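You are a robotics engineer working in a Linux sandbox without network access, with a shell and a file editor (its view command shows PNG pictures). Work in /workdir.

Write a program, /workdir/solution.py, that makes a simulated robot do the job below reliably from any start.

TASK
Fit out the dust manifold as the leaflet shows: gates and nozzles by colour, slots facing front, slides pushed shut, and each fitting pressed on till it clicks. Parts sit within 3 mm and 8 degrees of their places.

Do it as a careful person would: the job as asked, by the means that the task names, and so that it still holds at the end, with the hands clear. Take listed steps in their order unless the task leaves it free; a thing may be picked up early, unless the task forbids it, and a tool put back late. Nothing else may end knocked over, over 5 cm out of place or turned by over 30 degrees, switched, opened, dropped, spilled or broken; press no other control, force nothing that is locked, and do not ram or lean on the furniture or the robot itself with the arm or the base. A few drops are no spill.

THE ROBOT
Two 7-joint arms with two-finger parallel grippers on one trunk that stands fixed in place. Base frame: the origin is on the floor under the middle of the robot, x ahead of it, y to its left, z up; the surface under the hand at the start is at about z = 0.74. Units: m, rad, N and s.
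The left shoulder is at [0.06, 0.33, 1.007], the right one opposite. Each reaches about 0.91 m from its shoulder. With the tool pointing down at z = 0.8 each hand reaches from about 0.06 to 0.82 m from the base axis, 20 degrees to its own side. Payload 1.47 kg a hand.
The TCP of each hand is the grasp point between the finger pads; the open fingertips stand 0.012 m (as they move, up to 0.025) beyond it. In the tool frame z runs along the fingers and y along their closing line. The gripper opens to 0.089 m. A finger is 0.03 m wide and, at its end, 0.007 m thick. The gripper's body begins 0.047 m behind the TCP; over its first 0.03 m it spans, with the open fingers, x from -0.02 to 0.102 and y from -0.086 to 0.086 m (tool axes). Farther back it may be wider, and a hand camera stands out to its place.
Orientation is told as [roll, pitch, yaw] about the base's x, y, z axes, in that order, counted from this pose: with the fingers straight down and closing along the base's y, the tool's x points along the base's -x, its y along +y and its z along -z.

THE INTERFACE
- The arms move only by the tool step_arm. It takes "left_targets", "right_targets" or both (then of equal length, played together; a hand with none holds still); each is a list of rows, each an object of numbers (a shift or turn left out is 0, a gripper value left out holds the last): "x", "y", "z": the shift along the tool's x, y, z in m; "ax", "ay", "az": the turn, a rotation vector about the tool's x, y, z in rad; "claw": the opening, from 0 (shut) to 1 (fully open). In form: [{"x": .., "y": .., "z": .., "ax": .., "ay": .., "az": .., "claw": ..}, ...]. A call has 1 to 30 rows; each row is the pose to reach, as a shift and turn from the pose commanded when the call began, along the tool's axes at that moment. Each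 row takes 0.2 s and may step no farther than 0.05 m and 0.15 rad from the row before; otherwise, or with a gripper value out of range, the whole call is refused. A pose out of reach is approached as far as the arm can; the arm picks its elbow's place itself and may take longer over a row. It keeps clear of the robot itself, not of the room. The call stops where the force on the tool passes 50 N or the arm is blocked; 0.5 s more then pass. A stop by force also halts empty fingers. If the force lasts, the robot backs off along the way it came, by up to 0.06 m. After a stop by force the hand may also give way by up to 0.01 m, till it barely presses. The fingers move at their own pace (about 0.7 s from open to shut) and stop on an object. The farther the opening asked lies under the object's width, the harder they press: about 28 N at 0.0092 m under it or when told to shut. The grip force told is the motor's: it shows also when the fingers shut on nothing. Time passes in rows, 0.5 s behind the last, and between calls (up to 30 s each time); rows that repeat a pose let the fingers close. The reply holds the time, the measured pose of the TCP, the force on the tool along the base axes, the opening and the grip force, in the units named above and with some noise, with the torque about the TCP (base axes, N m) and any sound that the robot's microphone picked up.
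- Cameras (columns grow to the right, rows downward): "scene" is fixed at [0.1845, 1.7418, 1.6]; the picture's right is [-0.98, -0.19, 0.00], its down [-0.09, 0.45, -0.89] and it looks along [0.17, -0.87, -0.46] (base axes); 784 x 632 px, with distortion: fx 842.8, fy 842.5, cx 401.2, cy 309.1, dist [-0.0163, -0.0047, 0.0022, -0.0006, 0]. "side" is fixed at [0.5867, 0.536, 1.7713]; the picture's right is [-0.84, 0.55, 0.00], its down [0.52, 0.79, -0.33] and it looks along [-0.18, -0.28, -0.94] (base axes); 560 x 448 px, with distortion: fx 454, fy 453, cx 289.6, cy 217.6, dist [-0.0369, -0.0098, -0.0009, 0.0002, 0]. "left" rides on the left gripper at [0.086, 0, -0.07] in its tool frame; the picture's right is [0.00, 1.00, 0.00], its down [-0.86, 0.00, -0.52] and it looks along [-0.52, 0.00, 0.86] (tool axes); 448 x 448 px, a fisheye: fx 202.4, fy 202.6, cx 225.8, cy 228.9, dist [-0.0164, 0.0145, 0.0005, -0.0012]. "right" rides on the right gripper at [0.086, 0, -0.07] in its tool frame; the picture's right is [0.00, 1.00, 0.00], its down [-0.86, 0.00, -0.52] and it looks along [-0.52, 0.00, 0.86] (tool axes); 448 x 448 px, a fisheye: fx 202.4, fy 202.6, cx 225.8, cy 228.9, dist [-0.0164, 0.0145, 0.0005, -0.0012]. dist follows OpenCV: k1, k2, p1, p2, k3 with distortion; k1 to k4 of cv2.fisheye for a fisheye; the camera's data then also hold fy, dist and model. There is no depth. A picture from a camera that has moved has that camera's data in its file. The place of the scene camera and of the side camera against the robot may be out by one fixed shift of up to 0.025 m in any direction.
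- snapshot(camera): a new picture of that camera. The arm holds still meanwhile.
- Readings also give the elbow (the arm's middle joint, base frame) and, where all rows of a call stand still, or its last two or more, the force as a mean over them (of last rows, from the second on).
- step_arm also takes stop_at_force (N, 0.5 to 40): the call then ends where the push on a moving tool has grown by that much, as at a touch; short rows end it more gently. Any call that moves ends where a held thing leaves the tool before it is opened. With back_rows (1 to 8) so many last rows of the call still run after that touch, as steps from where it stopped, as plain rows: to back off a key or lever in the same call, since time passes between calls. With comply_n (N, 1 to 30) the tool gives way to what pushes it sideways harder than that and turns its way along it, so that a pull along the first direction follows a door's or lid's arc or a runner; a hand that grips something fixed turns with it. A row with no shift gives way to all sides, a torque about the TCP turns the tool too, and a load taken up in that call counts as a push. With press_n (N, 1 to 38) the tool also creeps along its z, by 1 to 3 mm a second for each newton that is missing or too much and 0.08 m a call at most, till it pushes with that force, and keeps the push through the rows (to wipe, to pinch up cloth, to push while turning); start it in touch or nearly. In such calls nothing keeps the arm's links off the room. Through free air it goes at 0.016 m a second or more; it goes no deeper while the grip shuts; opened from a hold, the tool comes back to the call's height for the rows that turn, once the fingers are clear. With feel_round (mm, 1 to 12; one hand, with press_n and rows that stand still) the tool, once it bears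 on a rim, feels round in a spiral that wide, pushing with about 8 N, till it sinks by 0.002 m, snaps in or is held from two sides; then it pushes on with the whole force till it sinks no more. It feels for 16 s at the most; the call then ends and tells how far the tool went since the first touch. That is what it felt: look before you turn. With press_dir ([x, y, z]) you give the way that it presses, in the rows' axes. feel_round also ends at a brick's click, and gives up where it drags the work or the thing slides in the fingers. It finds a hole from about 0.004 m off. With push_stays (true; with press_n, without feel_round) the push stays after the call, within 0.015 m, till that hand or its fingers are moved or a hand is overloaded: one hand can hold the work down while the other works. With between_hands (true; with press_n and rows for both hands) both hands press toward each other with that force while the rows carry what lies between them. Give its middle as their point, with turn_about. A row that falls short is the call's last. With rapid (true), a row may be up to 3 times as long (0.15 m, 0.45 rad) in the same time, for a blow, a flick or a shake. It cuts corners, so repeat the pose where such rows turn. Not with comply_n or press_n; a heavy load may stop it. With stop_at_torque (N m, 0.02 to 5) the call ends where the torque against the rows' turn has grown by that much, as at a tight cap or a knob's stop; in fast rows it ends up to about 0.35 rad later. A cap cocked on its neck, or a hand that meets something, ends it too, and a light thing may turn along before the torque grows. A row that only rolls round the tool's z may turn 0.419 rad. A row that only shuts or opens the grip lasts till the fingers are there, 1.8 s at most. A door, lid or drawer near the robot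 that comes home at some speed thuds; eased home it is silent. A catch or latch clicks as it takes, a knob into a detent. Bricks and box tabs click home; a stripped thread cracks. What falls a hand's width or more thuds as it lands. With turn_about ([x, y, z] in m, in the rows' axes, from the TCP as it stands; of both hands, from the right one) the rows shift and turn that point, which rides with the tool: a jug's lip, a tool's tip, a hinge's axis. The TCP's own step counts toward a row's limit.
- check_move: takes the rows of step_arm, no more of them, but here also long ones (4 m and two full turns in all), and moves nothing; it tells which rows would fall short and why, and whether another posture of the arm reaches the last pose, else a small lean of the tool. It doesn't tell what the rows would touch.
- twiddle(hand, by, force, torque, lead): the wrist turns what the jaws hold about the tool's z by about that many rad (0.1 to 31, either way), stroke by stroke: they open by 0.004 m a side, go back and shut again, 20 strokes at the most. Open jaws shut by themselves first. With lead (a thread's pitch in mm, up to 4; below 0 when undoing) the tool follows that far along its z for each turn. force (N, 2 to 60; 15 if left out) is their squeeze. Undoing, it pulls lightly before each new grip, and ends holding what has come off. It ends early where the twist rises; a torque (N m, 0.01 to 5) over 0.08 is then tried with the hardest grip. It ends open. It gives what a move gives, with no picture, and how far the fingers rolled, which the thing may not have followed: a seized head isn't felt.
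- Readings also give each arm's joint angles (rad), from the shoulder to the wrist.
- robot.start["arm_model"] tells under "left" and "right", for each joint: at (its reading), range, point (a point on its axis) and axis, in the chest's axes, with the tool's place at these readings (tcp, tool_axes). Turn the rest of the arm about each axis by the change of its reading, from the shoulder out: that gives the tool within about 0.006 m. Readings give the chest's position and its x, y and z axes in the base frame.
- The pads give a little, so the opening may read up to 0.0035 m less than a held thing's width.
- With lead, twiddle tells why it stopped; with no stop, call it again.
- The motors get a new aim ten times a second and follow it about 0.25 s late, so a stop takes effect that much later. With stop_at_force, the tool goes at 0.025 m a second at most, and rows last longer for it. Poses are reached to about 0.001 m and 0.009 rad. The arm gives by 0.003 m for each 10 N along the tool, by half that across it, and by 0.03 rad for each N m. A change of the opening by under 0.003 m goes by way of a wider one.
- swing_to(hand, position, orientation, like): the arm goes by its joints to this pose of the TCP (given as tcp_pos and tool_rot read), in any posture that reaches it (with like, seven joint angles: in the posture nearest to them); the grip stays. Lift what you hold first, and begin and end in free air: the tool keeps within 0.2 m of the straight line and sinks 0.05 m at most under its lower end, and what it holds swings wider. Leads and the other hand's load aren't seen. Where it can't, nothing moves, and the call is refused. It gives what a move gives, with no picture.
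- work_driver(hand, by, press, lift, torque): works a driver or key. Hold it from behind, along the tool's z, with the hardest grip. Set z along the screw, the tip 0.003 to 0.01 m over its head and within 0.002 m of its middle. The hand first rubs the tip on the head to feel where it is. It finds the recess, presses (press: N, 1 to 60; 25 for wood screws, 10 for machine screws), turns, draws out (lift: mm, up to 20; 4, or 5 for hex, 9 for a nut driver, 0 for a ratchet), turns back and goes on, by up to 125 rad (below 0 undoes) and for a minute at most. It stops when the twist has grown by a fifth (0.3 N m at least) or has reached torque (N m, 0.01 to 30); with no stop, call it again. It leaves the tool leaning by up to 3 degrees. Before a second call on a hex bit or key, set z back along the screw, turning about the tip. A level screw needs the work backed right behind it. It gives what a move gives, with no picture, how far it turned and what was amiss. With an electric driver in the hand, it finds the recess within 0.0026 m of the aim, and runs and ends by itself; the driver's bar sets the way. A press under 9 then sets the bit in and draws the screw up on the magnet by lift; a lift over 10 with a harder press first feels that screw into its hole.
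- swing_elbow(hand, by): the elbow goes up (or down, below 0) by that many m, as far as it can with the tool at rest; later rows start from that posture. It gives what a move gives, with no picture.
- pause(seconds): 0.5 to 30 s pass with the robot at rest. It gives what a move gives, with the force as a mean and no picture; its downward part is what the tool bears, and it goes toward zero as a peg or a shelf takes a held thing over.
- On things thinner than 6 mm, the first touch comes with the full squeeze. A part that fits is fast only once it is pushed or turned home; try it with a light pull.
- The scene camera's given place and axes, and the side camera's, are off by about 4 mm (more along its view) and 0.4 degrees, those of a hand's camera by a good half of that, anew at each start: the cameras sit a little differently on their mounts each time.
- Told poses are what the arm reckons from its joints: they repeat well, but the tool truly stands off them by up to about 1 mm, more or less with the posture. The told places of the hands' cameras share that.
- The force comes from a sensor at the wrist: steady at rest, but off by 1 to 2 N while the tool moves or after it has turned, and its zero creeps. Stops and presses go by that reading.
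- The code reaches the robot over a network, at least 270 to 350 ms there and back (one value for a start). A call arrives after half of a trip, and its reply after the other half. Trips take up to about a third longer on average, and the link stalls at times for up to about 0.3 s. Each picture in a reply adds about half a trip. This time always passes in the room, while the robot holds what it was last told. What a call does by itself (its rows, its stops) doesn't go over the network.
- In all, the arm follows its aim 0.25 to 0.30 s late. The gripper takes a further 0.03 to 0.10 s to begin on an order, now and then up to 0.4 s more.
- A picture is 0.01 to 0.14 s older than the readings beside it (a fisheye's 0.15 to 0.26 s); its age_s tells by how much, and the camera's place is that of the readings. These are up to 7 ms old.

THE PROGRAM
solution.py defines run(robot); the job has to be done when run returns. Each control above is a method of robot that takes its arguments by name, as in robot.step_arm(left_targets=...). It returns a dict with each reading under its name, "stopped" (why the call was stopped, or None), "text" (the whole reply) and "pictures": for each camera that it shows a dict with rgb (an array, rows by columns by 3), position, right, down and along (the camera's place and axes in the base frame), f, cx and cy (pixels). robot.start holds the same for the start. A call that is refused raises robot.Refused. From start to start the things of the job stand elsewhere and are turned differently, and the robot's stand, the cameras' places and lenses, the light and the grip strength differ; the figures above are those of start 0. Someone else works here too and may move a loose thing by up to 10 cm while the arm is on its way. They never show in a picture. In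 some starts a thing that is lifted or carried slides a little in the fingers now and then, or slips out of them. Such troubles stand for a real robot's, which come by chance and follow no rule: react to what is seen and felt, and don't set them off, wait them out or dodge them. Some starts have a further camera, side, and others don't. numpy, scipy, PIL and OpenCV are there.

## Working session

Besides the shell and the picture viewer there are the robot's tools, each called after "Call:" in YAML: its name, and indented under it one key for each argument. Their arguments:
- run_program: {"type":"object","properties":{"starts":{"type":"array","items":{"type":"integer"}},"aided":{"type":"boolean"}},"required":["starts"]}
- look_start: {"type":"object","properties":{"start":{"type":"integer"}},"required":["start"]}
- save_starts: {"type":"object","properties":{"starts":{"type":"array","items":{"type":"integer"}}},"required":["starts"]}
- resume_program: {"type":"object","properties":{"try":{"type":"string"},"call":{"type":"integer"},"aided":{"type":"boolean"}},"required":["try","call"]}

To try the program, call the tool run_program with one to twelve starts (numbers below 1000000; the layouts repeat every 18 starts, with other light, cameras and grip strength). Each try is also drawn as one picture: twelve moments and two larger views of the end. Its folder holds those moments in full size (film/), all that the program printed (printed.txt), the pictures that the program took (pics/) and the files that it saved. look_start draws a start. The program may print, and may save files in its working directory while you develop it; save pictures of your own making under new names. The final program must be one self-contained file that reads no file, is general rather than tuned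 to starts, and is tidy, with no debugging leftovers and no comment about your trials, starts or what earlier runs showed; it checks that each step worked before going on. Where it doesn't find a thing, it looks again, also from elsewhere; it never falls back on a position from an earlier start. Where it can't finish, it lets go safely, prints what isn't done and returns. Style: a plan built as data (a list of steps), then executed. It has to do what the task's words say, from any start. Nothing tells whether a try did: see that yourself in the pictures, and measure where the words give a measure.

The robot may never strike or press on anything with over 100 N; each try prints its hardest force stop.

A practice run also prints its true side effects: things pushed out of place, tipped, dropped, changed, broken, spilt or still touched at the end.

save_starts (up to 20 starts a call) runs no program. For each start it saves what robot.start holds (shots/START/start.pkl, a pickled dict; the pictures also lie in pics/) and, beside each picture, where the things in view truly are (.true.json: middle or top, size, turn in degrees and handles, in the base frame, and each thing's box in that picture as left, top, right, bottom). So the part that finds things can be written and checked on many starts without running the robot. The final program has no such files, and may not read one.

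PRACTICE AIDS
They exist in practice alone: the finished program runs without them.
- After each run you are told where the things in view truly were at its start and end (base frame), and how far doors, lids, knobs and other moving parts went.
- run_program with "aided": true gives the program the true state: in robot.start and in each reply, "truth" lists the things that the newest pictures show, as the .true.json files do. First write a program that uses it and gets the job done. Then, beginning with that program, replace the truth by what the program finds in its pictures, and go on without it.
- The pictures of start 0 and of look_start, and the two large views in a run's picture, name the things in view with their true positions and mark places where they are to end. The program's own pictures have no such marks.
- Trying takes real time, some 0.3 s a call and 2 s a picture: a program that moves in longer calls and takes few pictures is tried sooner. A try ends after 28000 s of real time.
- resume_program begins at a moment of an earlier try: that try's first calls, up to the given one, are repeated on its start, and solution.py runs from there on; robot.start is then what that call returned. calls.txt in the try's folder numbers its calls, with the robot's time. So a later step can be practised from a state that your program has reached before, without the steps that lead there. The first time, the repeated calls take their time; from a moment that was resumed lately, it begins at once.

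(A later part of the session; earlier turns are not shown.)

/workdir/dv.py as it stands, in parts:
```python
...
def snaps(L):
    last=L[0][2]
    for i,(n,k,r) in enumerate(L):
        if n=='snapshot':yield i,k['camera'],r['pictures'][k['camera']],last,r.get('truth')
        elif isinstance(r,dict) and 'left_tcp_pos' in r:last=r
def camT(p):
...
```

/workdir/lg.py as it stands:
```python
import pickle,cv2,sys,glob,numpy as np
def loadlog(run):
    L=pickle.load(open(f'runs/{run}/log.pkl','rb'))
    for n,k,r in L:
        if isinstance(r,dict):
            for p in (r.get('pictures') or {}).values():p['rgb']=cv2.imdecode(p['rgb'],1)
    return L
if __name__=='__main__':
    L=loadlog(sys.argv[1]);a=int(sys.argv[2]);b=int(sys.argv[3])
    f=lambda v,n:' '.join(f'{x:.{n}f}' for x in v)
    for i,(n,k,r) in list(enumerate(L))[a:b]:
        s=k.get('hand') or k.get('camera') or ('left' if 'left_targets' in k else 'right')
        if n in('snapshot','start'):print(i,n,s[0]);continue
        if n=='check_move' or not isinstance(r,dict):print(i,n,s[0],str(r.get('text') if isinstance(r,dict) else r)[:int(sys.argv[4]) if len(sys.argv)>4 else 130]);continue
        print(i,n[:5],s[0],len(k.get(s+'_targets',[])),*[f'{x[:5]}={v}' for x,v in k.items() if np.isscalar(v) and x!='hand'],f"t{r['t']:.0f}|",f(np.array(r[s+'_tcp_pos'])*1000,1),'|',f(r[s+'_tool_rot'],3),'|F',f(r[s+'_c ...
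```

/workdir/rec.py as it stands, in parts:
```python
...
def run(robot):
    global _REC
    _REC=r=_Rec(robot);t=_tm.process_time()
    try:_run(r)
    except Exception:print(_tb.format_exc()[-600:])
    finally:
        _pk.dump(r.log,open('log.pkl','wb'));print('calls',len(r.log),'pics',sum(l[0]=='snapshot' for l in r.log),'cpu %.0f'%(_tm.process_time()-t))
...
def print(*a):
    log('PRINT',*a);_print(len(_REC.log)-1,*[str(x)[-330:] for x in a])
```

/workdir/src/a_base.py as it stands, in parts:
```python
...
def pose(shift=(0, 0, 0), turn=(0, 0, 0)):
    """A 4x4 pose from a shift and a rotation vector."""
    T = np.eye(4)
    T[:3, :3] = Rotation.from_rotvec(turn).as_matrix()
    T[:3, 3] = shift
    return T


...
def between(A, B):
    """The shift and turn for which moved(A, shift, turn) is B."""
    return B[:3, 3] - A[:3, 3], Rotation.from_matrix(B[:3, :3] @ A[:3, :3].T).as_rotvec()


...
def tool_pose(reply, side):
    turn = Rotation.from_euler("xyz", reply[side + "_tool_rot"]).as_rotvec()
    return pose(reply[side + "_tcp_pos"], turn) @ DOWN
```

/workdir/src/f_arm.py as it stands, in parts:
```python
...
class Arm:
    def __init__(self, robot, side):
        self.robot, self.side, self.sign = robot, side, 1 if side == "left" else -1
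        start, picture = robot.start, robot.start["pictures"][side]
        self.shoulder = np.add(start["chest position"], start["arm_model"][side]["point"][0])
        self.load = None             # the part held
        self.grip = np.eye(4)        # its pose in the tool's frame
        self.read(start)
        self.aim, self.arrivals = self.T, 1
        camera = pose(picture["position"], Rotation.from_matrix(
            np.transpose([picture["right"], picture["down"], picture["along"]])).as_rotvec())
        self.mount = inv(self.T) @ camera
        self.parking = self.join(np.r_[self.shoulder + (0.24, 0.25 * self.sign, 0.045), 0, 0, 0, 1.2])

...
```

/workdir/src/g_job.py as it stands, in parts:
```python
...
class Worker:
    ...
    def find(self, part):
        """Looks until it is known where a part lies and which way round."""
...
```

Call:
run_program:
  starts: [0,1,4]
  aided: true

```text
start 0: the program ran to its end; ended at 1146 s after 762 calls; force stops 0; side effects: none; picture: runs/007_start0/film.png
truly, at the start (base frame, m): gate slide middle [0.406, 0.336, 0.751], turned -180.0 degrees; gate slide middle [0.37, 0.238, 0.751], turned -70.0 degrees; gate slide middle [0.474, 0.254, 0.751], turned -51.0 degrees; blast gate middle [0.515, 0.477, 0.765], turned -169.0 degrees; hose nozzle middle [0.476, 0.117, 0.769], turned 119.0 degrees; blast gate middle [0.409, 0.665, 0.765], turned -81.0 degrees; hose nozzle middle [0.52, 0.037, 0.767], turned 10.0 degrees; blast gate middle [0.387, 0.424, 0.765], turned -55.0 degrees; hose nozzle middle [0.478, -0.114, 0.765], turned 133.0 degrees; pipe end cap middle [0.555, 0.603, 0.773], turned 9.0 degrees; vacuum hose cuff middle [0.611, -0.011, 0.773], turned -13.0 degrees; pipe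 rest middle [0.611, -0.011, 0.746], turned -118.0 degrees
truly, at the end (base frame, m): gate slide middle [0.584, 0.24, 0.848], turned -90.0 degrees; gate slide middle [0.584, 0.145, 0.848], turned -90.0 degrees; gate slide middle [0.584, 0.335, 0.848], turned -90.0 degrees; blast gate middle [0.59, 0.335, 0.839], turned -90.0 degrees; hose nozzle middle [0.59, 0.335, 0.875], turned 136.0 degrees; blast gate middle [0.59, 0.24, 0.839], turned -90.0 degrees; hose nozzle middle [0.59, 0.24, 0.873], turned 38.0 degrees; blast gate middle [0.59, 0.145, 0.839], turned -90.0 degrees; hose nozzle middle [0.59, 0.145, 0.871], turned 148.0 degrees; pipe end cap middle [0.59, 0.404, 0.782], turned 180.0 degrees; vacuum hose cuff middle [0.611, -0.011, 0.773], turned -13.0 degrees; pipe rest middle [0.555, 0.603, 0.746], turned -101.0 degrees
254 press on the red nozzle: the left arm did not get there: it fell short
273 press on the yellow nozzle: the left arm did not get there: it fell short
292 press on the blue nozzle: the left arm did not get there: it fell short
315 press on the end cap: the left arm did not get there: it fell short
403 press on the hose cuff: the hose cuff could not be taken
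492 press on the hose cuff: the hose cuff could not be taken
581 press on the hose cuff: the hose cuff could not be taken
670 press on the hose cuff: the hose cuff could not be taken
759 press on the hose cuff: the hose cuff could not be taken
760 Not done: press on the hose cuff; take the hands clear
762 calls 763 pics 179 cpu 170

start 1: the program ran to its end; ended at 593 s after 376 calls; force stops 0; side effects: none; picture: runs/007_start1/film.png
truly, at the start (base frame, m): gate slide middle [0.341, 0.246, 0.751], turned -59.0 degrees; gate slide middle [0.482, 0.256, 0.751], turned -117.0 degrees; gate slide middle [0.357, 0.143, 0.751], turned -113.0 degrees; blast gate middle [0.496, 0.381, 0.765], turned -14.0 degrees; hose nozzle middle [0.363, -0.153, 0.769], turned -68.0 degrees; blast gate middle [0.337, 0.516, 0.765], turned -108.0 degrees; hose nozzle middle [0.346, 0.04, 0.767], turned -116.0 degrees; blast gate middle [0.415, 0.38, 0.765], turned 0.0 degrees; hose nozzle middle [0.449, -0.093, 0.765], turned 143.0 degrees; pipe end cap middle [0.478, 0.503, 0.773], turned 13.0 degrees; vacuum hose cuff middle [0.524, -0.206, 0.773], turned 28.0 degrees; pipe rest middle [0.524, -0.206, 0.746], turned -76.0 degrees; pipe rest middle [0.478, 0.503, 0.746], turned -97.0 degrees; leaflet middle [0.786, 0.217, 0.873], turned -94.0 degrees
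truly, at the end (base frame, m): gate slide middle [0.534, 0.14, 0.848], turned -90.0 degrees; gate slide middle [0.534, 0.235, 0.848], turned -90.0 degrees; gate slide middle [0.534, 0.046, 0.848], turned -90.0 degrees; blast gate middle [0.54, 0.235, 0.839], turned -90.0 degrees; hose nozzle middle [0.54, 0.235, 0.875], turned -22.0 degrees; blast gate middle [0.54, 0.14, 0.839], turned -90.0 degrees; hose nozzle middle [0.54, 0.14, 0.873], turned -85.0 degrees; blast gate middle [0.54, 0.045, 0.839], turned -90.0 degrees; hose nozzle middle [0.54, 0.045, 0.871], turned 159.0 degrees; pipe end cap middle [0.54, 0.304, 0.782], turned 0.0 degrees; vacuum hose cuff middle [0.54, -0.036, 0.782], turned 3.0 degrees; pipe rest middle [0.478, 0.503, 0.746], turned -97.0 degrees
70 press on the red gate, slot to the front: the left arm did not get there: it fell short
113 press on the yellow gate, slot to the front: the left arm did not get there: it fell short
272 press on the red nozzle: the left arm did not get there: it fell short
291 press on the yellow nozzle: the left arm did not get there: it fell short
310 press on the blue nozzle: the left arm did not get there: it fell short
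333 press on the end cap: the left arm did not get there: it fell short
376 The manifold is fitted out.
376 calls 377 pics 64 cpu 64

start 4: the program ran to its end; ended at 1204 s after 762 calls; force stops 0; side effects: none; picture: runs/007_start4/film.png
truly, at the start (base frame, m): gate slide middle [0.562, 0.105, 0.751], turned 47.0 degrees; gate slide middle [0.659, 0.099, 0.751], turned -22.0 degrees; gate slide middle [0.555, -0.061, 0.751], turned -153.0 degrees; blast gate middle [0.629, 0.236, 0.765], turned -65.0 degrees; hose nozzle middle [0.616, -0.159, 0.769], turned -97.0 degrees; blast gate middle [0.598, 0.443, 0.765], turned -128.0 degrees; hose nozzle middle [0.644, -0.075, 0.767], turned -56.0 degrees; blast gate middle [0.53, 0.292, 0.765], turned -87.0 degrees; hose nozzle middle [0.535, -0.368, 0.765], turned 175.0 degrees; pipe end cap middle [0.753, 0.367, 0.773], turned 37.0 degrees; vacuum hose cuff middle [0.707, -0.273, 0.773], turned 47.0 degrees
truly, at the end (base frame, m): gate slide middle [0.734, 0.04, 0.848], turned -90.0 degrees; gate slide middle [0.735, -0.055, 0.848], turned -90.0 degrees; gate slide middle [0.734, 0.135, 0.848], turned -90.0 degrees; blast gate middle [0.74, 0.135, 0.839], turned -90.0 degrees; hose nozzle middle [0.74, 0.135, 0.875], turned -81.0 degrees; blast gate middle [0.74, 0.04, 0.839], turned -90.0 degrees; hose nozzle middle [0.74, 0.04, 0.873], turned -56.0 degrees; blast gate middle [0.74, -0.055, 0.839], turned -90.0 degrees; hose nozzle middle [0.74, -0.055, 0.871], turned -109.0 degrees; pipe end cap middle [0.74, 0.204, 0.782], turned 2.0 degrees; vacuum hose cuff middle [0.707, -0.273, 0.773], turned 47.0 degrees
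32 find the manifold and the parts: the right arm did not get there: it fell short
137 press on the yellow gate, slot to the front: the left arm did not get there: it fell short
268 press on the yellow nozzle: the left arm did not get there: it fell short
289 press on the blue nozzle: the right arm did not get there: it fell short
310 press on the end cap: the left arm did not get there: it fell short
403 press on the hose cuff: the hose cuff could not be taken
492 press on the hose cuff: the hose cuff could not be taken
581 press on the hose cuff: the hose cuff could not be taken
670 press on the hose cuff: the hose cuff could not be taken
759 press on the hose cuff: the hose cuff could not be taken
760 Not done: press on the hose cuff; take the hands clear
762 calls 763 pics 179 cpu 168
```

```bash
cd /workdir && head -150 runs/007_start0/dev.txt | cut -c1-150
```

```text
10 mounts [0.29 -0.47 -3.6 0 -0.02 -0.01] [1.4 0.46 -1.1 0.03 -0.02 -0.06] [0 0 0] 0.79
10 manifold [589.8 239.3 740.0] -0.31 0.78
10 leaflet [790.4 279.7 740.0] -16.82 0.66
44 mounts [0.09 0.38 0.18 0.11 -0.09 0.12] [0.16 -0.04 0.34 -0.03 -0.16 0] [590.0 240.1 740.0] 0.80
44 leaflet [788.2 280.3 740.0] -16.37 0.76
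44 found hose cuff 0.88 [610.8 -10.5 773.0] [-1.0 0 0] True
44 found blue nozzle 0.87 [477.8 -115.0 765.0] [0 0 1.0] False
44 found yellow nozzle 0.76 [519.1 35.0 767.0] [0 0 1.0] False
44 found red gate's slide 0.96 [473.6 254.1 751.0] [0 0 1] False
44 found blue gate 0.81 [386.9 424.3 765.0] [0 0 1.0] False
44 found red gate 0.76 [514.5 476.6 765.0] [0 0 1] False
44 found end cap 0.73 [556.2 607.2 773.0] [-1 0 0] True
44 found yellow gate's slide 0.95 [404.5 336.3 751.0] [0 0 1] False
44 found blue gate's slide 0.94 [368.9 238.4 751.0] [0 0 1.0] False
44 found red nozzle 0.92 [476.5 116.8 769.0] [0 0 1.0] False
49  see red gate 0.87 [0.51 -0.85 0] -0.60
49  votes [0 0 -0.97 -1.4]
52 lost end cap 0.72
52  see red gate 0.86 [-1.7 -1.6 0] 0.23
52 found end cap 0.76 [555.4 603.1 773.0] [-1.0 0 0] True
52  votes [-0.16 -0.97 -1.4 -1.0]
54  plan left 0.64 50 [0 -0 3.0] [0 -0 4.7] [0 0 7.4] 58.00
56  see red gate 0.93 [0.67 0.69 0] 1.78
59  see red gate 0.85 [-0.14 -0.18 0] 0.07
63  manifold off [0.29 -0.77 0.71]
63  held 0.88 [-0.01 0.01 -0.19] [-0.01 0.52 -0.02]
63    slid? 0.89 [0.36 0.06 -0.5] [-0.09 1.3 -0]
65  left 15.51 [-0.28 -0.06 -15.5] 
66  left -0.39 [0.32 0.14 0.39] snap
70  manifold off [-0.06 -0.79 0.34]
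70 SEATED red gate 0.92 [-0.05 -0.42 -0.52] [0.03 -0.02 0.26]
107 found yellow gate 0.77 [409.9 664.5 765.0] [0 0 1.0] False
110  see yellow gate 0.88 [0.3 1.3 0] 0.17
110  votes [1.0 -0.96 0 0]
112  plan left 0.67 24 [0 -0 0.96] [-0 0 1.7] [0 0 7.4] 58.00
114  see yellow gate 0.90 [-1.1 -1.0 0] -0.03
117  see yellow gate 0.85 [0.5 0.71 0] -0.01
121  manifold off [0.49 0.01 0.45]
121  held 0.86 [0.01 -0.07 -0.3] [-0.22 0.41 0.19]
121    slid? 0.85 [0.28 -0.07 -0.58] [-0.23 0.9 0.32]
123  left 15.65 [-0.39 0.02 -15.6] 
124  left -0.25 [0.41 -0.18 0.25] snap
128  manifold off [0.1 -0.23 0.21]
128 SEATED yellow gate 0.91 [-0.03 0.1 -0.45] [-0.02 0.05 0.43]
131  see blue gate 0.90 [1.8 0.73 0] 0.40
131  votes [1.0 -0.97 -1.0 0]
133  plan left 0.63 54 [0 -0 1.9] [0 -0 1.9] [0 0 7.4] 58.00
135  see blue gate 0.90 [-0.62 -0.61 0] 0.06
138  see blue gate 0.86 [-0.05 0.37 0] -0.10
142  manifold off [0.46 -0.28 0.26]
142  held 0.89 [0.3 -0.06 -0.27] [-0.26 0.36 0.12]
142    slid? 0.91 [0.76 -0.08 -0.68] [-0.29 1.0 0.13]
144  left 5.22 [0.45 -0.36 -5.2] snap
148  manifold off [0.09 0.3 0.05]
148 SEATED blue gate 0.93 [0.03 0.11 -0.66] [-0.02 0 -0.12]
150  plan left 0.45 2 [0 -0 0.91] [0 -0 -0.01] [-27.5 0 15.1] 44.00
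152  see red gate's slide 0.88 [0.22 -0.21 0] 0.25
155  see red gate's slide 0.77 [-0.14 0.44 0] 0.03
159  manifold off [0.71 -0.53 0.85]
159  held 0.91 [-0.46 0.07 -0.21] [-0.07 -1.1 0.03]
159    slid? 0.94 [-1.4 0.16 0.48] [-0.09 -1.6 -0.04]
161  enter [46.3 0.31 -0.05] [0.12 0.07 -0.03] False
168  pushed 0.07
171  manifold off [0.14 -0.42 0.33]
171 SEATED red gate's slide 0.86 [-0.11 0.05 -0.37] [-0.01 -0.08 0.21]
172  cannot follow left 0 [0.41 0.36 0.77 0 -0 0 4.6]
173  cannot follow left 0 [0.41 0.37 0.77 0.35 0 -0 4.9]
174  cannot follow left 0 [0.41 0.36 0.77 -0.35 -0 0 4.4]
176  cannot follow left 1 [0.54 0.24 0.86 0 0 -0 3.3]
178  cannot follow left 1 [0.54 0.25 0.87 0 0 -0 4.9]
180  cannot follow left 1 [0.54 0.24 0.87 -0 0.35 0 3.3]
182  cannot follow left 1 [0.54 0.24 0.87 0 -0.35 0 3.4]
184  plan left 4.10 84 [0 -0 -0.09] [0 0 1.7] [-26.5 14.0 19.8] 6.00
186  see yellow gate's slide 0.92 [1.5 0.49 0] 0.26
189  see yellow gate's slide 0.84 [0.59 -0.11 0] 0.04
193  manifold off [0.38 -0.39 0.31]
193  held 0.88 [-0.12 -0.12 -0.12] [0.22 0.5 0.22]
193    slid? 0.90 [0.36 -0.11 -1.2] [0.22 2.0 0.25]
195  enter [49.6 -0.56 0.53] [0 0.25 0.01] True
198  manifold off [0.59 -0.52 0.32]
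198  held 0.90 [-0.03 -0.1 -0.11] [0.21 0.34 0.17]
198    slid? 0.91 [0.27 -0.08 -0.75] [0.23 1.3 0.15]
200  enter [52.2 0.05 -0.68] [-0.04 -0.11 -0.27] True
203  manifold off [0.38 -0.5 0.43]
203  held 0.89 [-0.04 -0.03 -0.09] [0.22 0.29 0.08]
203    slid? 0.90 [0.14 -0.01 -0.5] [0.31 0.98 0.01]
205  enter [46.4 -0.28 0.4] [0.2 -0.24 -0.36] False
212  pushed -0.14
215  manifold off [0.02 -0.27 0.44]
215 SEATED yellow gate's slide 0.76 [-0.03 0.12 -0.51] [-0.01 -0.12 -0]
217  plan left 0.21 2 [0 -0 0.7] [0 -0 0.37] [-27.5 0 15.1] 44.00
219  see blue gate's slide 0.89 [1.0 -1.1 0] -0.52
222  see blue gate's slide 0.80 [0.32 0.19 0] 0.22
226  manifold off [0.08 0.14 1.1]
226  held 0.81 [-0.44 -0.02 -0.43] [0.02 -1.1 -0]
226    slid? 0.88 [-1.2 -0.05 -0.04] [0.05 -1.7 0.02]
228  enter [46.4 -0.12 0.35] [-0.09 0.06 0.03] False
235  pushed -0.60
238  manifold off [0.24 0.07 0.52]
238 SEATED blue gate's slide 0.89 [-0.09 -0.3 -0.38] [0.02 -0.09 0.58]
240  plan left 0.38 40 [0 -0 0.45] [0 -0 0.26] [0 0 -1.9] 48.00
242  see red nozzle 0.89 [1.7 -0.48 0] -1.51
245  see red nozzle 0.86 [0.28 -0.02 0] 0.27
249  manifold off [0.23 -0.39 0.07]
249  held 0.82 [0.7 -0.03 -0.48] [-0.13 0.22 -0]
249    slid? 0.84 [1.4 -0.07 -1.1] [-0.16 -0.5 -0]
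251  left 4.65 [-0.03 -0 -4.6] 
252  left 0.35 [-0.23 -0 -0.35] snap
254 PRINT press on the red nozzle: the left arm did not get there: it fell short
257  manifold off [0.2 -0.57 -0.22]
257 SEATED red nozzle 0.85 [0.13 0.03 0.77] [0 -0.01 -0.31]
259  plan left 0.38 36 [0 -0 0.35] [0 -0 0.44] [0 0 0.08] 48.00
261  see yellow nozzle 0.88 [0.23 0.39 0] 0.45
264  see yellow nozzle 0.86 [0.6 0.13 0] 3.77
268  manifold off [0.34 -0.27 0.41]
268  held 0.84 [0.56 -0.07 -0.68] [0.03 0.26 -0]
268    slid? 0.85 [1.2 -0.14 -1.4] [0.07 -0.25 -0.04]
270  left 5.07 [0.02 0.04 -5.1] 
271  left 0.17 [-0.08 0.04 -0.17] snap
273 PRINT press on the yellow nozzle: the left arm did not get there: it fell short
276  manifold off [0.21 -0.4 0.22]
276 SEATED yellow nozzle 0.84 [-0.1 -0.04 0.57] [0.01 -0 0.34]
278  plan left 0.42 40 [0 -0 0.55] [0 -0 0.33] [0 0 2.1] 48.00
280  see blue nozzle 0.86 [0.68 0.98 0] -0.56
283  see blue nozzle 0.87 [0.07 -0.21 0] 0.39
287  manifold off [0.21 0.16 0.65]
287  held 0.87 [0.32 0.08 -0.54] [0.22 0.21 0]
287    slid? 0.87 [0.7 0.08 -0.99] [0.31 -0.06 0]
289  left 4.94 [-0.29 0.25 -4.9] 
290  left 0.04 [-0.29 0.25 -0.04] snap
292 PRINT press on the blue nozzle: the left arm did not get there: it fell short
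295  manifold off [0.11 -0.01 0.55]
295 SEATED blue nozzle 0.77 [0.04 -0.07 0.4] [-0.01 -0.03 0.02]
296  cannot follow left 0 [0.56 0.61 0.78 -0 -0 0 4.0]
297  cannot follow left 0 [0.55 0.61 0.79 -0.05 -0.26 0 3.9]
298  cannot follow left 0 [0.56 0.61 0.79 0.05 0.26 -0 4.1]
299  cannot follow left 0 [0.56 0.62 0.78 -0.34 0.06 0 3.9]
301  plan left 2.53 2441 [-0.34 0.06 0.76] [-0.39 -0.75 0.97] [8.3 -0 18.6] 54.00
303  see end cap 0.92 [-0.32 -0.54 0] -0.04
306  see end cap 0.90 [-0.09 0.76 0] 0.15
310  manifold off [-0.19 -0.54 0.47]
310  held 0.79 [0.12 0.05 0.18] [-0.11 0.12 0.28]
310    slid? 0.82 [0.65 -0.1 0.17] [-0.25 1.4 0.68]
312  left 2.02 [-0.31 -2.0 0.23] 
313  left 0.82 [0.09 -0.82 0.23] snap
315 PRINT press on the end cap: the left arm did not get there: it fell short
318  manifold off [0.21 -0.48 -0.08]
318 SEATED end cap 0.95 [-0.06 0.04 0.2] [0.03 -0.05 0]
320  plan left 0.22 8 [-0 -0 1.6] [0 -0 2.0] [-8.1 0 3.0] 54.00
322  see hose cuff 0.81 [-0.15 1.4 0] 0.27
```

```bash
cd /workdir && python lg.py 007_start0 238 258; python lg.py 007_start1 62 73; python lg.py 007_start4 28 34
```

```text
238 snapshot l
239 check_move l every row is in reach
240 check_move l every row is in reach
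241 step_ l 4 t399| 475.4 117.0 842.6 | 0.005 0.000 -0.026 |F 0 0 0 |g88.8 |q 1.0 0.2 -0.6 2.2 0.1 0.8 -2.8  
242 snapshot l
243 step_ l 4 t401| 477.5 116.5 812.4 | 0.005 0.000 -0.026 |F 0 0 0 |g59.6 |q 1.0 0.3 -0.6 2.2 0.2 0.7 -2.9  
244 step_ l 9 stop_=7 t404| 477.2 116.0 767.2 | 0.005 0.000 -0.026 |F 0 -0 -0 |g59.6 |q 1.0 0.4 -0.5 2.2 0.3 0.6 -2.9  
245 snapshot l
246 step_ l 1 t406| 477.1 116.1 767.5 | 0.002 0.005 -0.025 |F 0 -0 0 |g47.2 |q 1.0 0.4 -0.5 2.2 0.3 0.6 -2.9  
247 step_ l 4 t408| 477.1 116.8 797.4 | 0.004 0.005 -0.025 |F 0 -0 -0 |g47.2 |q 1.0 0.3 -0.5 2.2 0.3 0.7 -2.9  
248 step_ l 11 t411| 540.6 336.0 906.2 | 0.000 0.007 0.264 |F 0 0 -0 |g47.2 |q 0.8 0.2 -0.8 2.1 0.1 1.0 -3.0  
249 snapshot l
250 step_ l 6 t414| 591.4 334.9 896.2 | -0.009 0.000 0.262 |F 0 0 -0 |g47.2 |q 0.6 0.3 -0.7 1.9 0.3 1.0 -3.1  
251 step_ l 12 stop_=7 t418| 591.2 335.2 877.8 | -0.009 0.000 0.262 |F 0 0 -1 |g47.2 |q 0.5 0.4 -0.6 1.9 0.3 0.9 -3.1  stopped in row 12 (left hand):
252 step_ l 6 press=14 t420| 591.4 335.2 873.5 | -0.007 0.002 0.262 |F -7 -0 14 |g47.2 |q 0.5 0.4 -0.6 1.9 0.3 0.9 -3.1 snap 
253 step_ l 1 t421| 591.4 335.2 873.5 | -0.005 0.000 0.262 |F 0 0 0 |g60.4 |q 0.5 0.4 -0.6 1.9 0.2 0.9 -3.1  
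254 step_ l 5 t423| 591.8 335.4 940.8 | -0.005 0.000 0.262 |F -0 0 0 |g60.4 |q 0.5 0.3 -0.6 1.8 0.2 1.1 -3.0  
255 pause r 0 secon=1.5 t425| 300.2 -580.1 1052.2 | 0.000 -0.002 -2.004 |F -0 0 1 |g88.8 |q 0.3 -0.8 -0.8 2.2 -0.5 1.5 -1.4  
256 step_ l 1 t427| 591.6 335.4 940.6 | -0.005 0.000 0.262 |F -0 0 -0 |g88.8 |q 0.5 0.3 -0.6 1.8 0.2 1.1 -3.0  
257 snapshot l
62 step_ l 1 t94| 495.2 381.4 772.2 | 0.002 -0.005 2.887 |F -0 0 -0 |g58.0 |q 0.5 0.3 -0.6 2.4 0.3 0.6 -0.6  
63 step_ l 4 t95| 494.9 381.5 801.8 | 0.002 -0.005 2.887 |F -0 0 -1 |g58.0 |q 0.5 0.2 -0.7 2.3 0.2 0.6 -0.5  
64 step_ l 15 t99| 490.2 234.5 879.8 | 0.000 -0.009 1.576 |F 0 0 -1 |g58.0 |q 0.7 0.0 -0.5 2.3 0.0 0.8 -1.3  
65 snapshot l
66 step_ l 6 t102| 540.0 234.9 870.0 | -0.005 -0.011 1.567 |F -0 0 -1 |g58.0 |q 0.8 0.2 -0.6 2.1 0.1 0.8 -1.5  
67 step_ l 12 stop_=7 t105| 540.2 235.2 847.2 | -0.005 -0.011 1.567 |F -1 0 2 |g58.0 |q 0.7 0.3 -0.6 2.1 0.2 0.8 -1.5  
68 step_ l 6 press=14 t107| 540.0 235.6 846.2 | -0.005 -0.005 1.568 |F -7 3 13 |g58.0 |q 0.7 0.3 -0.6 2.1 0.2 0.8 -1.5 snap 
69 step_ l 1 t109| 539.9 235.6 846.2 | -0.005 -0.005 1.568 |F 0 -0 0 |g69.7 |q 0.7 0.3 -0.6 2.1 0.2 0.8 -1.5  
70 step_ l 5 t111| 540.0 233.4 915.3 | -0.004 -0.012 1.565 |F 0 -0 -0 |g69.7 |q 0.8 0.1 -0.6 2.1 0.1 1.0 -1.4  
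71 pause r 0 secon=1.5 t113| 300.5 -580.0 1052.5 | -0.003 0.000 -2.004 |F -0 -0 0 |g88.9 |q 0.4 -0.8 -0.8 2.2 -0.5 1.5 -1.4  
72 step_ l 1 t114| 539.9 233.6 915.0 | -0.001 -0.014 1.567 |F 0 -0 0 |g88.9 |q 0.8 0.1 -0.6 2.1 0.1 1.0 -1.4  
28 snapshot l
29 check_move r every row is in reach
30 step_ l 10 t38| 417.7 203.4 1030.0 | 0.002 0.003 3.058 |F 2 1 -0 |g88.8 |q 2.3 0.7 -2.2 2.2 0.5 1.4 -0.2  
31 swing l 0 t42| 299.7 580.4 1052.5 | -0.002 0.005 2.007 |F 2 1 -0 |g88.8 |q 0.3 -0.8 -0.8 2.2 -0.5 1.5 -1.4  
32 step_ r 19 t47| 670.6 -44.4 919.2 | 0.241 -0.318 -0.250 |F 0 -0 -0 |g88.8 |q 1.1 0.6 -0.8 1.6 0.7 0.7 -2.9  
33 pause r 0 secon=1.5 t50| 670.5 -44.3 919.0 | 0.241 -0.318 -0.250 |F -0 -0 -0 |g88.8 |q 1.1 0.6 -0.8 1.6 0.7 0.7 -2.9  
```

View /workdir/runs/007_start1/film.png

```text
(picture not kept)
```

```bash
cd /workdir && python - <<'E'
from lg import *
L=loadlog('007_start0')
for i in (251,252,253,254,172,176,296):
    n,k,r=L[i];print(i,n,{a:(b if not a.endswith('targets') else [round(v,4) for v in b[-1].values()]) for a,b in k.items()});t=r['text'];print('   ',t[:t.find('left_tcp_pos')][:700] if n!='check_move' else t[:900], '...',t[t.find('chest axes'):][70:400])
E
sed -n 150,175p runs/007_start0/dev.txt | cut -c1-150; python lg.py 007_start0 320 334 100
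```

```text
251 step_arm {'left_targets': [-0.0, 0.0001, 0.024, -0.0, -0.0, 0.0], 'stop_at_force': 7}
    t: 417.5
 ... d in row 12 (left hand): the force on the tool changed by as much as was asked; the commanded pose now lies on the row's line, as far along as the tool got
252 step_arm {'left_targets': [0.0, -0.0, -0.0, -0.0, -0.0, 0.0], 'press_n': 14, 'press_dir': [-0.0010214209554875048, 0.004149920532143558, 0.9999908673877034]}
    t: 419.6
 ... , 1.0]]
heard: snap
253 step_arm {'left_targets': [0.0, -0.0, 0.0, -0.0, -0.0, 0.0, 0.6749]}
    t: 421.3
 ... 
254 step_arm {'left_targets': [0.0, 0.0, -0.075, -0.0, -0.0, 0.0]}
    t: 423.1
 ... 
172 check_move {'left_targets': [0.1284, 0.0281, 0.0607, 0.0812, 0.0768, 1.5735]}
    left hand would fall short: row 3, 4, 5, 6 (row 3: joint 2, 7 at its end (1 is at the shoulder); short by 0.014 m and 1.92 rad; another posture of the arm reaches the last pose) ... 
176 check_move {'left_targets': [-0.0131, -0.0955, -0.0237, 0.1578, -0.0037, 3.1367]}
    left hand would fall short: row 6, 7, 8 (row 6: joint 7 at its end (1 is at the shoulder); short by 0.041 m and 2.164 rad; another posture of the arm reaches the last pose) ... 
296 check_move {'left_targets': [0.0341, 0.4641, 0.0857, 0.0054, -0.0029, 1.7523]}
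    left hand would fall short: row 3, 4, 5, 6 (row 3: joint 7 at its end (1 is at the shoulder); short by 0.054 m and 2.356 rad; another posture of the arm reaches the last pose) ... 
322  see hose cuff 0.81 [-0.15 1.4 0] 0.27
325  see hose cuff 0.59 [-0.13 -0.34 0] -0.28
325 lost hose cuff 0.59
325 pick given up None
329 found hose cuff 0.89 [611.3 -10.8 773.0] [-1 0 0] True
331  plan left 0.14 4 [-0 -0 1.6] [0 -0 2.0] [-8.1 0 3.0] 54.00
333  see hose cuff 0.79 [0.18 0.82 0] 0.33
336  see hose cuff 0.58 [-0.27 -0.17 0] 0.22
336 lost hose cuff 0.58
336 pick given up None
340 found hose cuff 0.89 [610.8 -9.5 773.0] [-1.0 0 -0] True
342  plan left 0.14 4 [0 -0 1.6] [0 -0 2.0] [-8.1 0 3.0] 54.00
344  see hose cuff 0.84 [0.35 -0.89 0] 0.95
347  see hose cuff 0.56 [-0.36 -0.63 0] 0.04
347 lost hose cuff 0.56
347 pick given up None
351 found hose cuff 0.88 [611.6 -10.5 773.0] [-1.0 0 0] True
353  plan left 0.14 4 [-0 -0 1.6] [0 -0 2.0] [-8.1 0 3.0] 54.00
355  see hose cuff 0.84 [-0.21 0.02 0] 0.24
358  see hose cuff 0.57 [-0.74 -0.06 0] 0.05
358 lost hose cuff 0.57
358 pick given up None
362 found hose cuff 0.91 [611.3 -10.5 773.0] [-1.0 0 0] True
364  plan left 0.14 4 [-0 -0 1.6] [0 -0 2.0] [-8.1 0 3.0] 54.00
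366  see hose cuff 0.80 [-0.02 0.71 0] 0.42
369  see hose cuff 0.63 [-0.4 -0.76 0] 0.49
320 check_move l every row is in reach
321 step_ l 21 t548| 610.5 -14.0 857.7 | 0.000 0.000 1.084 |F -1 1 1 |g88.8 |q -2.1 -0.9 2.3 1.3 0.6 1.2 -1.8  
322 snapshot l
323 step_ l 4 t550| 610.1 -12.9 827.0 | 0.000 0.000 1.092 |F -1 1 1 |g66.0 |q -2.1 -0.9 2.4 1.3 0.6 1.1 -1.8  
324 step_ l 9 stop_=7 t553| 609.7 -13.3 781.9 | 0.000 0.000 1.092 |F -0 -0 -0 |g66.0 |q -2.1 -1.0 2.4 1.4 0.7 1.1 -1.8  
325 snapshot l
326 step_ l 4 t556| 609.9 -13.0 832.5 | 0.000 0.000 1.092 |F -0 -0 -0 |g66.0 |q -2.1 -0.9 2.4 1.3 0.6 1.2 -1.8  
327 check_move l every row is in reach
328 step_ l 4 t558| 611.2 -10.4 950.3 | -0.002 0.000 1.092 |F -0 0 -0 |g88.8 |q -2.1 -0.8 2.3 1.1 0.6 1.4 -1.8  
329 snapshot l
330 check_move l every row is in reach
331 check_move l every row is in reach
332 step_ l 4 t562| 610.3 -12.6 855.1 | -0.001 0.002 1.084 |F 0 0 0 |g88.8 |q -2.1 -0.9 2.4 1.3 0.6 1.2 -1.8  
333 snapshot l
```

```bash
cd /workdir && cat mont.py && python - <<'E'
from lg import *
L=loadlog('007_start0');M=loadlog('007_start4')
g=lambda L,i:L[i][2]['pictures'][L[i][1]['camera']]['rgb'][...,::-1]
import subprocess
print(subprocess.run('grep -n -m6 "see hose" runs/007_start4/dev.txt',shell=True,capture_output=True,text=True).stdout)
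ids=[i for i in range(314,325) if M[i][0]=='snapshot']
cv2.imwrite('v/a.png',np.hstack([g(L,322),g(L,325),g(M,ids[1])]))
E
python lg.py 007_start0 64 70; python lg.py 007_start0 160 171;  python lg.py 007_start0 311 316
```

```text
import cv2,sys,numpy as np
def mont(ims,cols,out,scale=1):
    ims=[cv2.imread(i) if isinstance(i,str) else i for i in ims]
    ims=[cv2.resize(i,None,fx=scale,fy=scale,interpolation=cv2.INTER_CUBIC) for i in ims]
    h=max(i.shape[0] for i in ims);w=max(i.shape[1] for i in ims)
    rows=(len(ims)+cols-1)//cols
    M=np.zeros((rows*h,cols*w,3),np.uint8)
    for k,i in enumerate(ims):M[k//cols*h:k//cols*h+i.shape[0],k%cols*w:k%cols*w+i.shape[1]]=i
    cv2.imwrite(out,M)
if __name__=='__main__':
    mont(sys.argv[4:],int(sys.argv[2]),sys.argv[1],float(sys.argv[3]))
146:318  see hose cuff 0.85 [-1.2 2.1 0] -1.65
149:322  see hose cuff 0.81 [0.53 0.66 0] -0.04
150:325  see hose cuff 0.58 [-0.13 0.71 0] -0.42
155:333  see hose cuff 0.82 [-0.71 0.12 0] -0.01
156:336  see hose cuff 0.58 [0.05 -0.37 0] 0.26
161:344  see hose cuff 0.80 [-0.45 0.41 0] -0.09

64 step_ l 6 t115| 590.4 335.4 870.7 | 0.000 -0.014 -1.571 |F 0 -0 -0 |g58.0 |q 2.5 -0.4 -2.4 1.9 -0.3 0.9 1.8  
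65 step_ l 12 stop_=7 t117| 590.7 335.4 862.0 | 0.000 -0.014 -1.571 |F -0 -0 -0 |g58.0 |q 2.5 -0.4 -2.4 1.9 -0.3 0.9 1.8  stopped in row 6 (left hand): 
66 step_ l 6 press=14 feel_=4 t121| 590.1 335.2 846.1 | -0.002 -0.007 -1.571 |F 1 -0 0 |g58.0 |q 2.5 -0.4 -2.4 1.9 -0.4 0.9 1.8 snap stopped in row 6 (left hand): 
67 step_ l 1 t122| 590.1 335.2 846.1 | -0.002 -0.007 -1.571 |F 0 -0 0 |g69.6 |q 2.5 -0.4 -2.4 1.9 -0.4 0.9 1.8  
68 step_ l 5 t124| 590.5 335.4 920.4 | 0.000 -0.007 -1.572 |F -0 0 0 |g69.6 |q 2.5 -0.3 -2.4 1.9 -0.2 1.0 1.7  
69 step_ l 1 t125| 590.5 335.6 920.5 | -0.002 -0.007 -1.571 |F 0 0 -0 |g88.8 |q 2.5 -0.3 -2.4 1.9 -0.2 1.1 1.7  
160 step_ l 3 t270| 500.3 334.1 865.4 | -0.003 0.021 0.004 |F 0 -0 0 |g44.0 |q 1.8 -0.2 -1.8 2.3 -0.3 0.9 -2.9  
161 step_ l 11 stop_=3.5 t273| 510.8 334.4 865.3 | -0.003 0.021 0.004 |F -0 0 0 |g44.0 |q 1.8 -0.4 -1.8 2.2 -0.5 0.9 -2.8  
162 step_ l 14 stop_=6 t276| 537.7 334.6 865.2 | -0.001 0.023 0.002 |F -1 -0 -3 |g44.0 |q 2.0 -0.5 -1.9 2.1 -0.5 1.0 -2.8  
163 step_ l 1 t278| 538.8 334.5 865.8 | -0.001 0.023 0.002 |F 0 0 -0 |g56.0 |q 2.0 -0.5 -1.9 2.1 -0.5 1.0 -2.8  
164 step_ l 5 t280| 539.5 334.9 940.9 | -0.001 0.023 0.002 |F 0 0 -0 |g56.0 |q 1.8 -0.4 -1.7 2.0 -0.4 1.1 -2.8  
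165 check_move l every row is in reach
166 step_ l 5 t282| 505.4 334.8 864.6 | 0.002 -0.096 0.005 |F 0 -0 -0 |g16.0 |q 1.6 -0.4 -1.6 2.3 -0.6 0.8 -2.7  
167 step_ l 18 stop_=6 t287| 537.9 334.5 864.3 | 0.002 -0.096 0.003 |F -1 0 0 |g16.0 |q 1.8 -0.5 -1.8 2.2 -0.6 0.8 -2.7  stopped in row 18 (left hand):
168 step_ l 6 press=7 t289| 538.3 334.7 864.5 | 0.004 -0.089 0.004 |F -7 -0 2 |g16.0 |q 1.8 -0.5 -1.8 2.2 -0.6 0.8 -2.7  
169 step_ l 2 t290| 532.9 334.8 864.4 | 0.002 -0.098 0.005 |F 0 0 0 |g16.0 |q 1.8 -0.5 -1.8 2.2 -0.6 0.8 -2.7  
170 step_ l 3 t292| 527.8 335.2 914.3 | 0.005 -0.105 0.005 |F 0 -0 0 |g88.4 |q 1.6 -0.4 -1.5 2.2 -0.6 0.9 -2.7  
311 step_ l 7 t527| 584.5 449.2 787.5 | -0.813 0.248 1.323 |F 1 -1 -1 |g53.2 |q -1.5 0.9 1.1 2.4 -0.1 -0.1 -2.4  
312 step_ l 14 stop_=7 t530| 584.6 423.6 788.0 | -0.815 0.244 1.325 |F 0 3 0 |g53.2 |q -1.4 0.9 1.1 2.4 -0.1 -0.2 -2.4  
313 step_ l 6 press=14 t532| 584.2 422.4 788.0 | -0.812 0.236 1.335 |F -2 14 1 |g53.2 |q -1.4 0.9 1.0 2.4 -0.1 -0.2 -2.4 snap 
314 step_ l 1 t534| 584.0 422.5 788.0 | -0.812 0.236 1.333 |F -0 -0 -0 |g66.4 |q -1.4 0.9 1.0 2.4 -0.1 -0.2 -2.4  
315 step_ l 5 t536| 534.0 435.6 837.5 | -0.815 0.243 1.325 |F 0 -0 0 |g66.4 |q -1.8 0.8 1.3 2.6 -0.2 -0.1 -2.3  
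```

View /workdir/v/a.png

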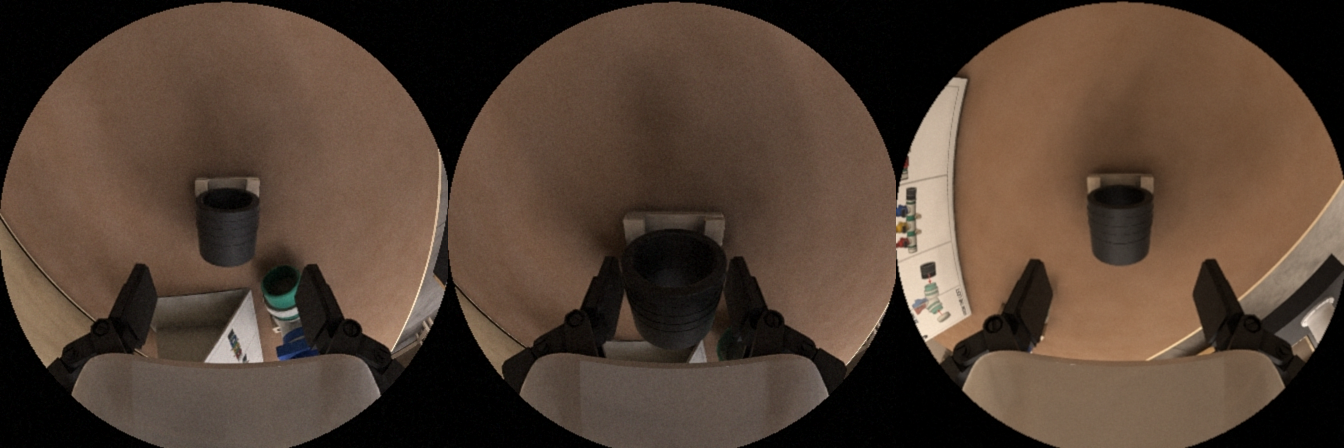

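```bash
cd /workdir && ls runs/007_start4 && python - <<'E'
from dv import *
L=loadlog('007_start4')
n,k,r=L[32];print(k['right_targets'][-1]);t=r['text'];print(t[t.find('chest axes'):][60:400])
T0=tool_pose(L[31][2],'right');row=list(k['right_targets'][-1].values());print(between(T0@pose(row[:3],row[3:6]),tool_pose(r,'right'))[0]*1e3)
print(L[0][2]['arm_model']['right']['range'])
E
python lg.py 007_start4 0 28 | grep -v "snap\|check"; grep -h "enter\|SEATED\|cannot" runs/007_start[14]/dev.txt | cut -c1-110
```

```text
calls.txt
dev.txt
film
film.png
log.pkl
pics
printed.txt
solution.py
{'x': 0.6421923503312383, 'y': 0.10972792987897673, 'z': 0.13335367498459127, 'ax': -0.4518759176617502, 'ay': -0.018664781338218993, 'az': -1.7708850800115152, 'claw': 1.0}
0]]
[ 0.24 -1.01 -0.93]
[[-3.05433, 3.05433], [-2.02458, 2.05949], [-3.05433, 3.05433], [-0.05236, 3.15905], [-3.05433, 3.05433], [-1.65806, 3.10669], [-3.05433, 3.05433]]
0 start r
1 swing l 0 t2| 299.3 580.3 1051.1 | 0.002 0.005 2.011 |F 2 0 -0 |g88.8 |q 0.3 -0.8 -0.8 2.2 -0.5 1.5 -1.4  
2 swing r 0 t5| 300.5 -580.1 1051.4 | -0.004 0.000 -2.002 |F -0 0 0 |g88.8 |q 0.3 -0.8 -0.8 2.2 -0.5 1.5 -1.4  
4 step_ r 14 t10| 551.3 -151.1 1001.4 | -0.002 -0.003 -0.799 |F -0 0 -0 |g88.8 |q 1.0 0.2 -0.7 1.7 0.1 1.2 -2.1  
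7 step_ r 5 t13| 417.1 -199.8 1029.6 | 0.002 -0.005 -0.801 |F 0 0 -0 |g88.8 |q 1.1 -0.4 -0.6 2.2 -0.3 1.3 -1.8  
8 swing r 0 t15| 299.1 -580.5 1052.0 | -0.002 0.009 -2.005 |F -0 0 0 |g88.8 |q 0.3 -0.8 -0.8 2.2 -0.5 1.5 -1.4  
9 step_ l 9 t18| 549.8 398.3 999.9 | 0.004 -0.010 1.287 |F 1 0 0 |g88.8 |q 1.0 0.2 -1.2 1.9 0.2 1.2 -2.1  
12 step_ l 12 t23| 665.3 115.6 924.1 | -0.162 -0.368 0.089 |F 0 0 -0 |g88.8 |q 0.9 0.4 -0.6 1.8 0.4 0.6 -3.0  
27 step_ l 25 t34| 709.4 100.5 897.3 | 0.051 0.195 3.064 |F 2 1 -0 |g88.8 |q 1.0 0.9 -1.0 1.3 0.9 1.1 -0.2  
73 SEATED red gate 0.93 [0.02 0.04 0.09] [0 0.03 -0.25]
116 SEATED yellow gate 0.88 [-0.03 0.17 -0.69] [-0.04 0.02 -0.23]
133 SEATED blue gate 0.93 [0.03 -0.23 -0.5] [-0.03 -0.02 -0.37]
146  enter [52.9 -0.2 -0.04] [-0.12 0.19 -0.41] True
151  enter [52.7 -0.09 0.34] [-0.14 -0.08 0.14] True
156  enter [52.5 0.06 -0.28] [0.34 0.02 -0.25] True
161  enter [52.2 -0.07 0.53] [0.08 0.2 0.3] True
166  enter [52.3 -0.19 0.47] [0.02 0.21 -0.02] True
171  enter [52.2 -0.07 0.1] [0.16 -0.13 -0.09] True
176  enter [46.0 0.26 -1.1] [0.02 0.01 0.14] False
187 SEATED red gate's slide 0.81 [-0.42 -0.06 -0.62] [0.01 -0.11 -0.26]
200  enter [46.4 0.27 0.75] [-0.14 -0.24 0.29] False
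210 SEATED yellow gate's slide 0.75 [-0.01 0.15 -0.56] [-0.02 -0.12 0.22]
211  cannot follow left 0 [0.33 0.15 0.77 0 -0 0 0.17]
212  cannot follow right 0 [0.33 0.15 0.77 0 -0 0 1.5]
225  enter [45.9 -1.0 -0.41] [0.04 -0.2 -0.04] False
236 SEATED blue gate's slide 0.83 [-0.17 0.18 -0.59] [-0.01 -0.12 -0.19]
237  cannot follow left 0 [0.36 -0.15 0.77 0 -0 0 0.74]
238  cannot follow left 0 [0.36 -0.15 0.77 0 -0 0 0.48]
239  cannot follow left 0 [0.36 -0.15 0.77 0 -0 0 1.0]
240  cannot follow left 0 [0.36 -0.15 0.77 0 -0 0 0.22]
241  cannot follow left 0 [0.36 -0.15 0.77 0 -0 0 1.3]
242  cannot follow left 0 [0.36 -0.15 0.77 0 -0 0 1.5]
243  cannot follow left 0 [0.36 -0.15 0.77 0 -0 0 1.8]
244  cannot follow left 0 [0.36 -0.15 0.77 0 -0 0 2.0]
245  cannot follow left 0 [0.36 -0.15 0.77 0 -0 0 2.3]
246  cannot follow left 0 [0.36 -0.15 0.77 0 -0 0 2.6]
247  cannot follow left 0 [0.36 -0.15 0.77 0 -0 0 2.8]
248  cannot follow left 0 [0.36 -0.15 0.77 0 -0 0 3.1]
249  cannot follow left 0 [0.36 -0.15 0.77 0 -0 0 3.4]
250  cannot follow left 0 [0.36 -0.15 0.77 0 -0 0 3.6]
251  cannot follow left 0 [0.36 -0.15 0.77 0 -0 0 3.9]
252  cannot follow left 0 [0.36 -0.15 0.77 0 -0 0 4.1]
253  cannot follow left 0 [0.36 -0.15 0.77 0 -0 0 4.4]
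254  cannot follow left 0 [0.36 -0.15 0.77 0 -0 0 4.7]
255  cannot follow left 0 [0.36 -0.15 0.77 0 -0 0 4.9]
256  cannot follow left 0 [0.36 -0.15 0.77 0 -0 0 -0.05]
275 SEATED red nozzle 0.90 [-0.02 0 0.88] [0.01 -0.01 0.04]
294 SEATED yellow nozzle 0.85 [-0.02 0.1 0.17] [0.01 -0.03 0.11]
313 SEATED blue nozzle 0.80 [-0.06 -0.32 0.56] [-0.02 -0.03 -0.06]
314  cannot follow left 0 [0.48 0.51 0.78 -0 -0 0 4.2]
315  cannot follow left 0 [0.48 0.51 0.79 -0.03 -0.26 0 4.1]
316  cannot follow left 0 [0.48 0.51 0.79 0.03 0.26 -0 4.3]
317  cannot follow left 0 [0.48 0.52 0.78 -0.35 0.04 0 4.0]
336 SEATED end cap 0.96 [0.35 -0.11 0.05] [0.02 -0.03 -0.01]
354  cannot follow left 0 [0.53 -0.22 0.78 -0.17 -0.04 0 2.6]
355  cannot follow left 0 [0.52 -0.21 0.79 0.06 -0.25 0 2.8]
356  cannot follow right 0 [0.53 -0.21 0.78 0.17 0.04 -0 4.6]
374 SEATED hose cuff 0.88 [-0.37 -0.8 1.2] [0.03 -0.01 0]
100 SEATED red gate 0.96 [0.19 -0.25 0.08] [0.02 0.01 -0.06]
140 SEATED yellow gate 0.93 [-0.31 0.04 -1.1] [0.01 -0.05 -0.17]
161 SEATED blue gate 0.96 [0.1 -0.17 -1.9] [-0.01 -0.01 0.37]
162  cannot follow right 0 [0.54 -0.04 0.77 -0.47 -0.24 0 1.9]
175  enter [46.0 -0.14 0.1] [0.01 -0.1 0.14] False
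185 SEATED red gate's slide 0.81 [-0.13 -0.14 -0.4] [0.02 -0.1 0.64]
198  enter [45.5 -0.7 0.47] [-0.12 -0.06 0.07] False
208 SEATED yellow gate's slide 0.76 [0.21 -0.15 -0.45] [0 -0.11 0.55]
224  enter [45.8 0.27 0.21] [-0.01 -0.19 -0.05] False
234 SEATED blue gate's slide 0.87 [-0.09 -0.09 -0.32] [0.02 -0.05 0.8]
252 SEATED red nozzle 0.91 [0.32 -0 1.2] [0.04 0.09 -0.34]
271 SEATED yellow nozzle 0.92 [-0.06 0.14 0.66] [-0 0.01 0.11]
292 SEATED blue nozzle 0.91 [0.11 0.03 0.35] [-0.07 -0 0.16]
313 SEATED end cap 0.97 [0.33 0.22 -0.03] [-0.02 -0.32 -0.01]
```

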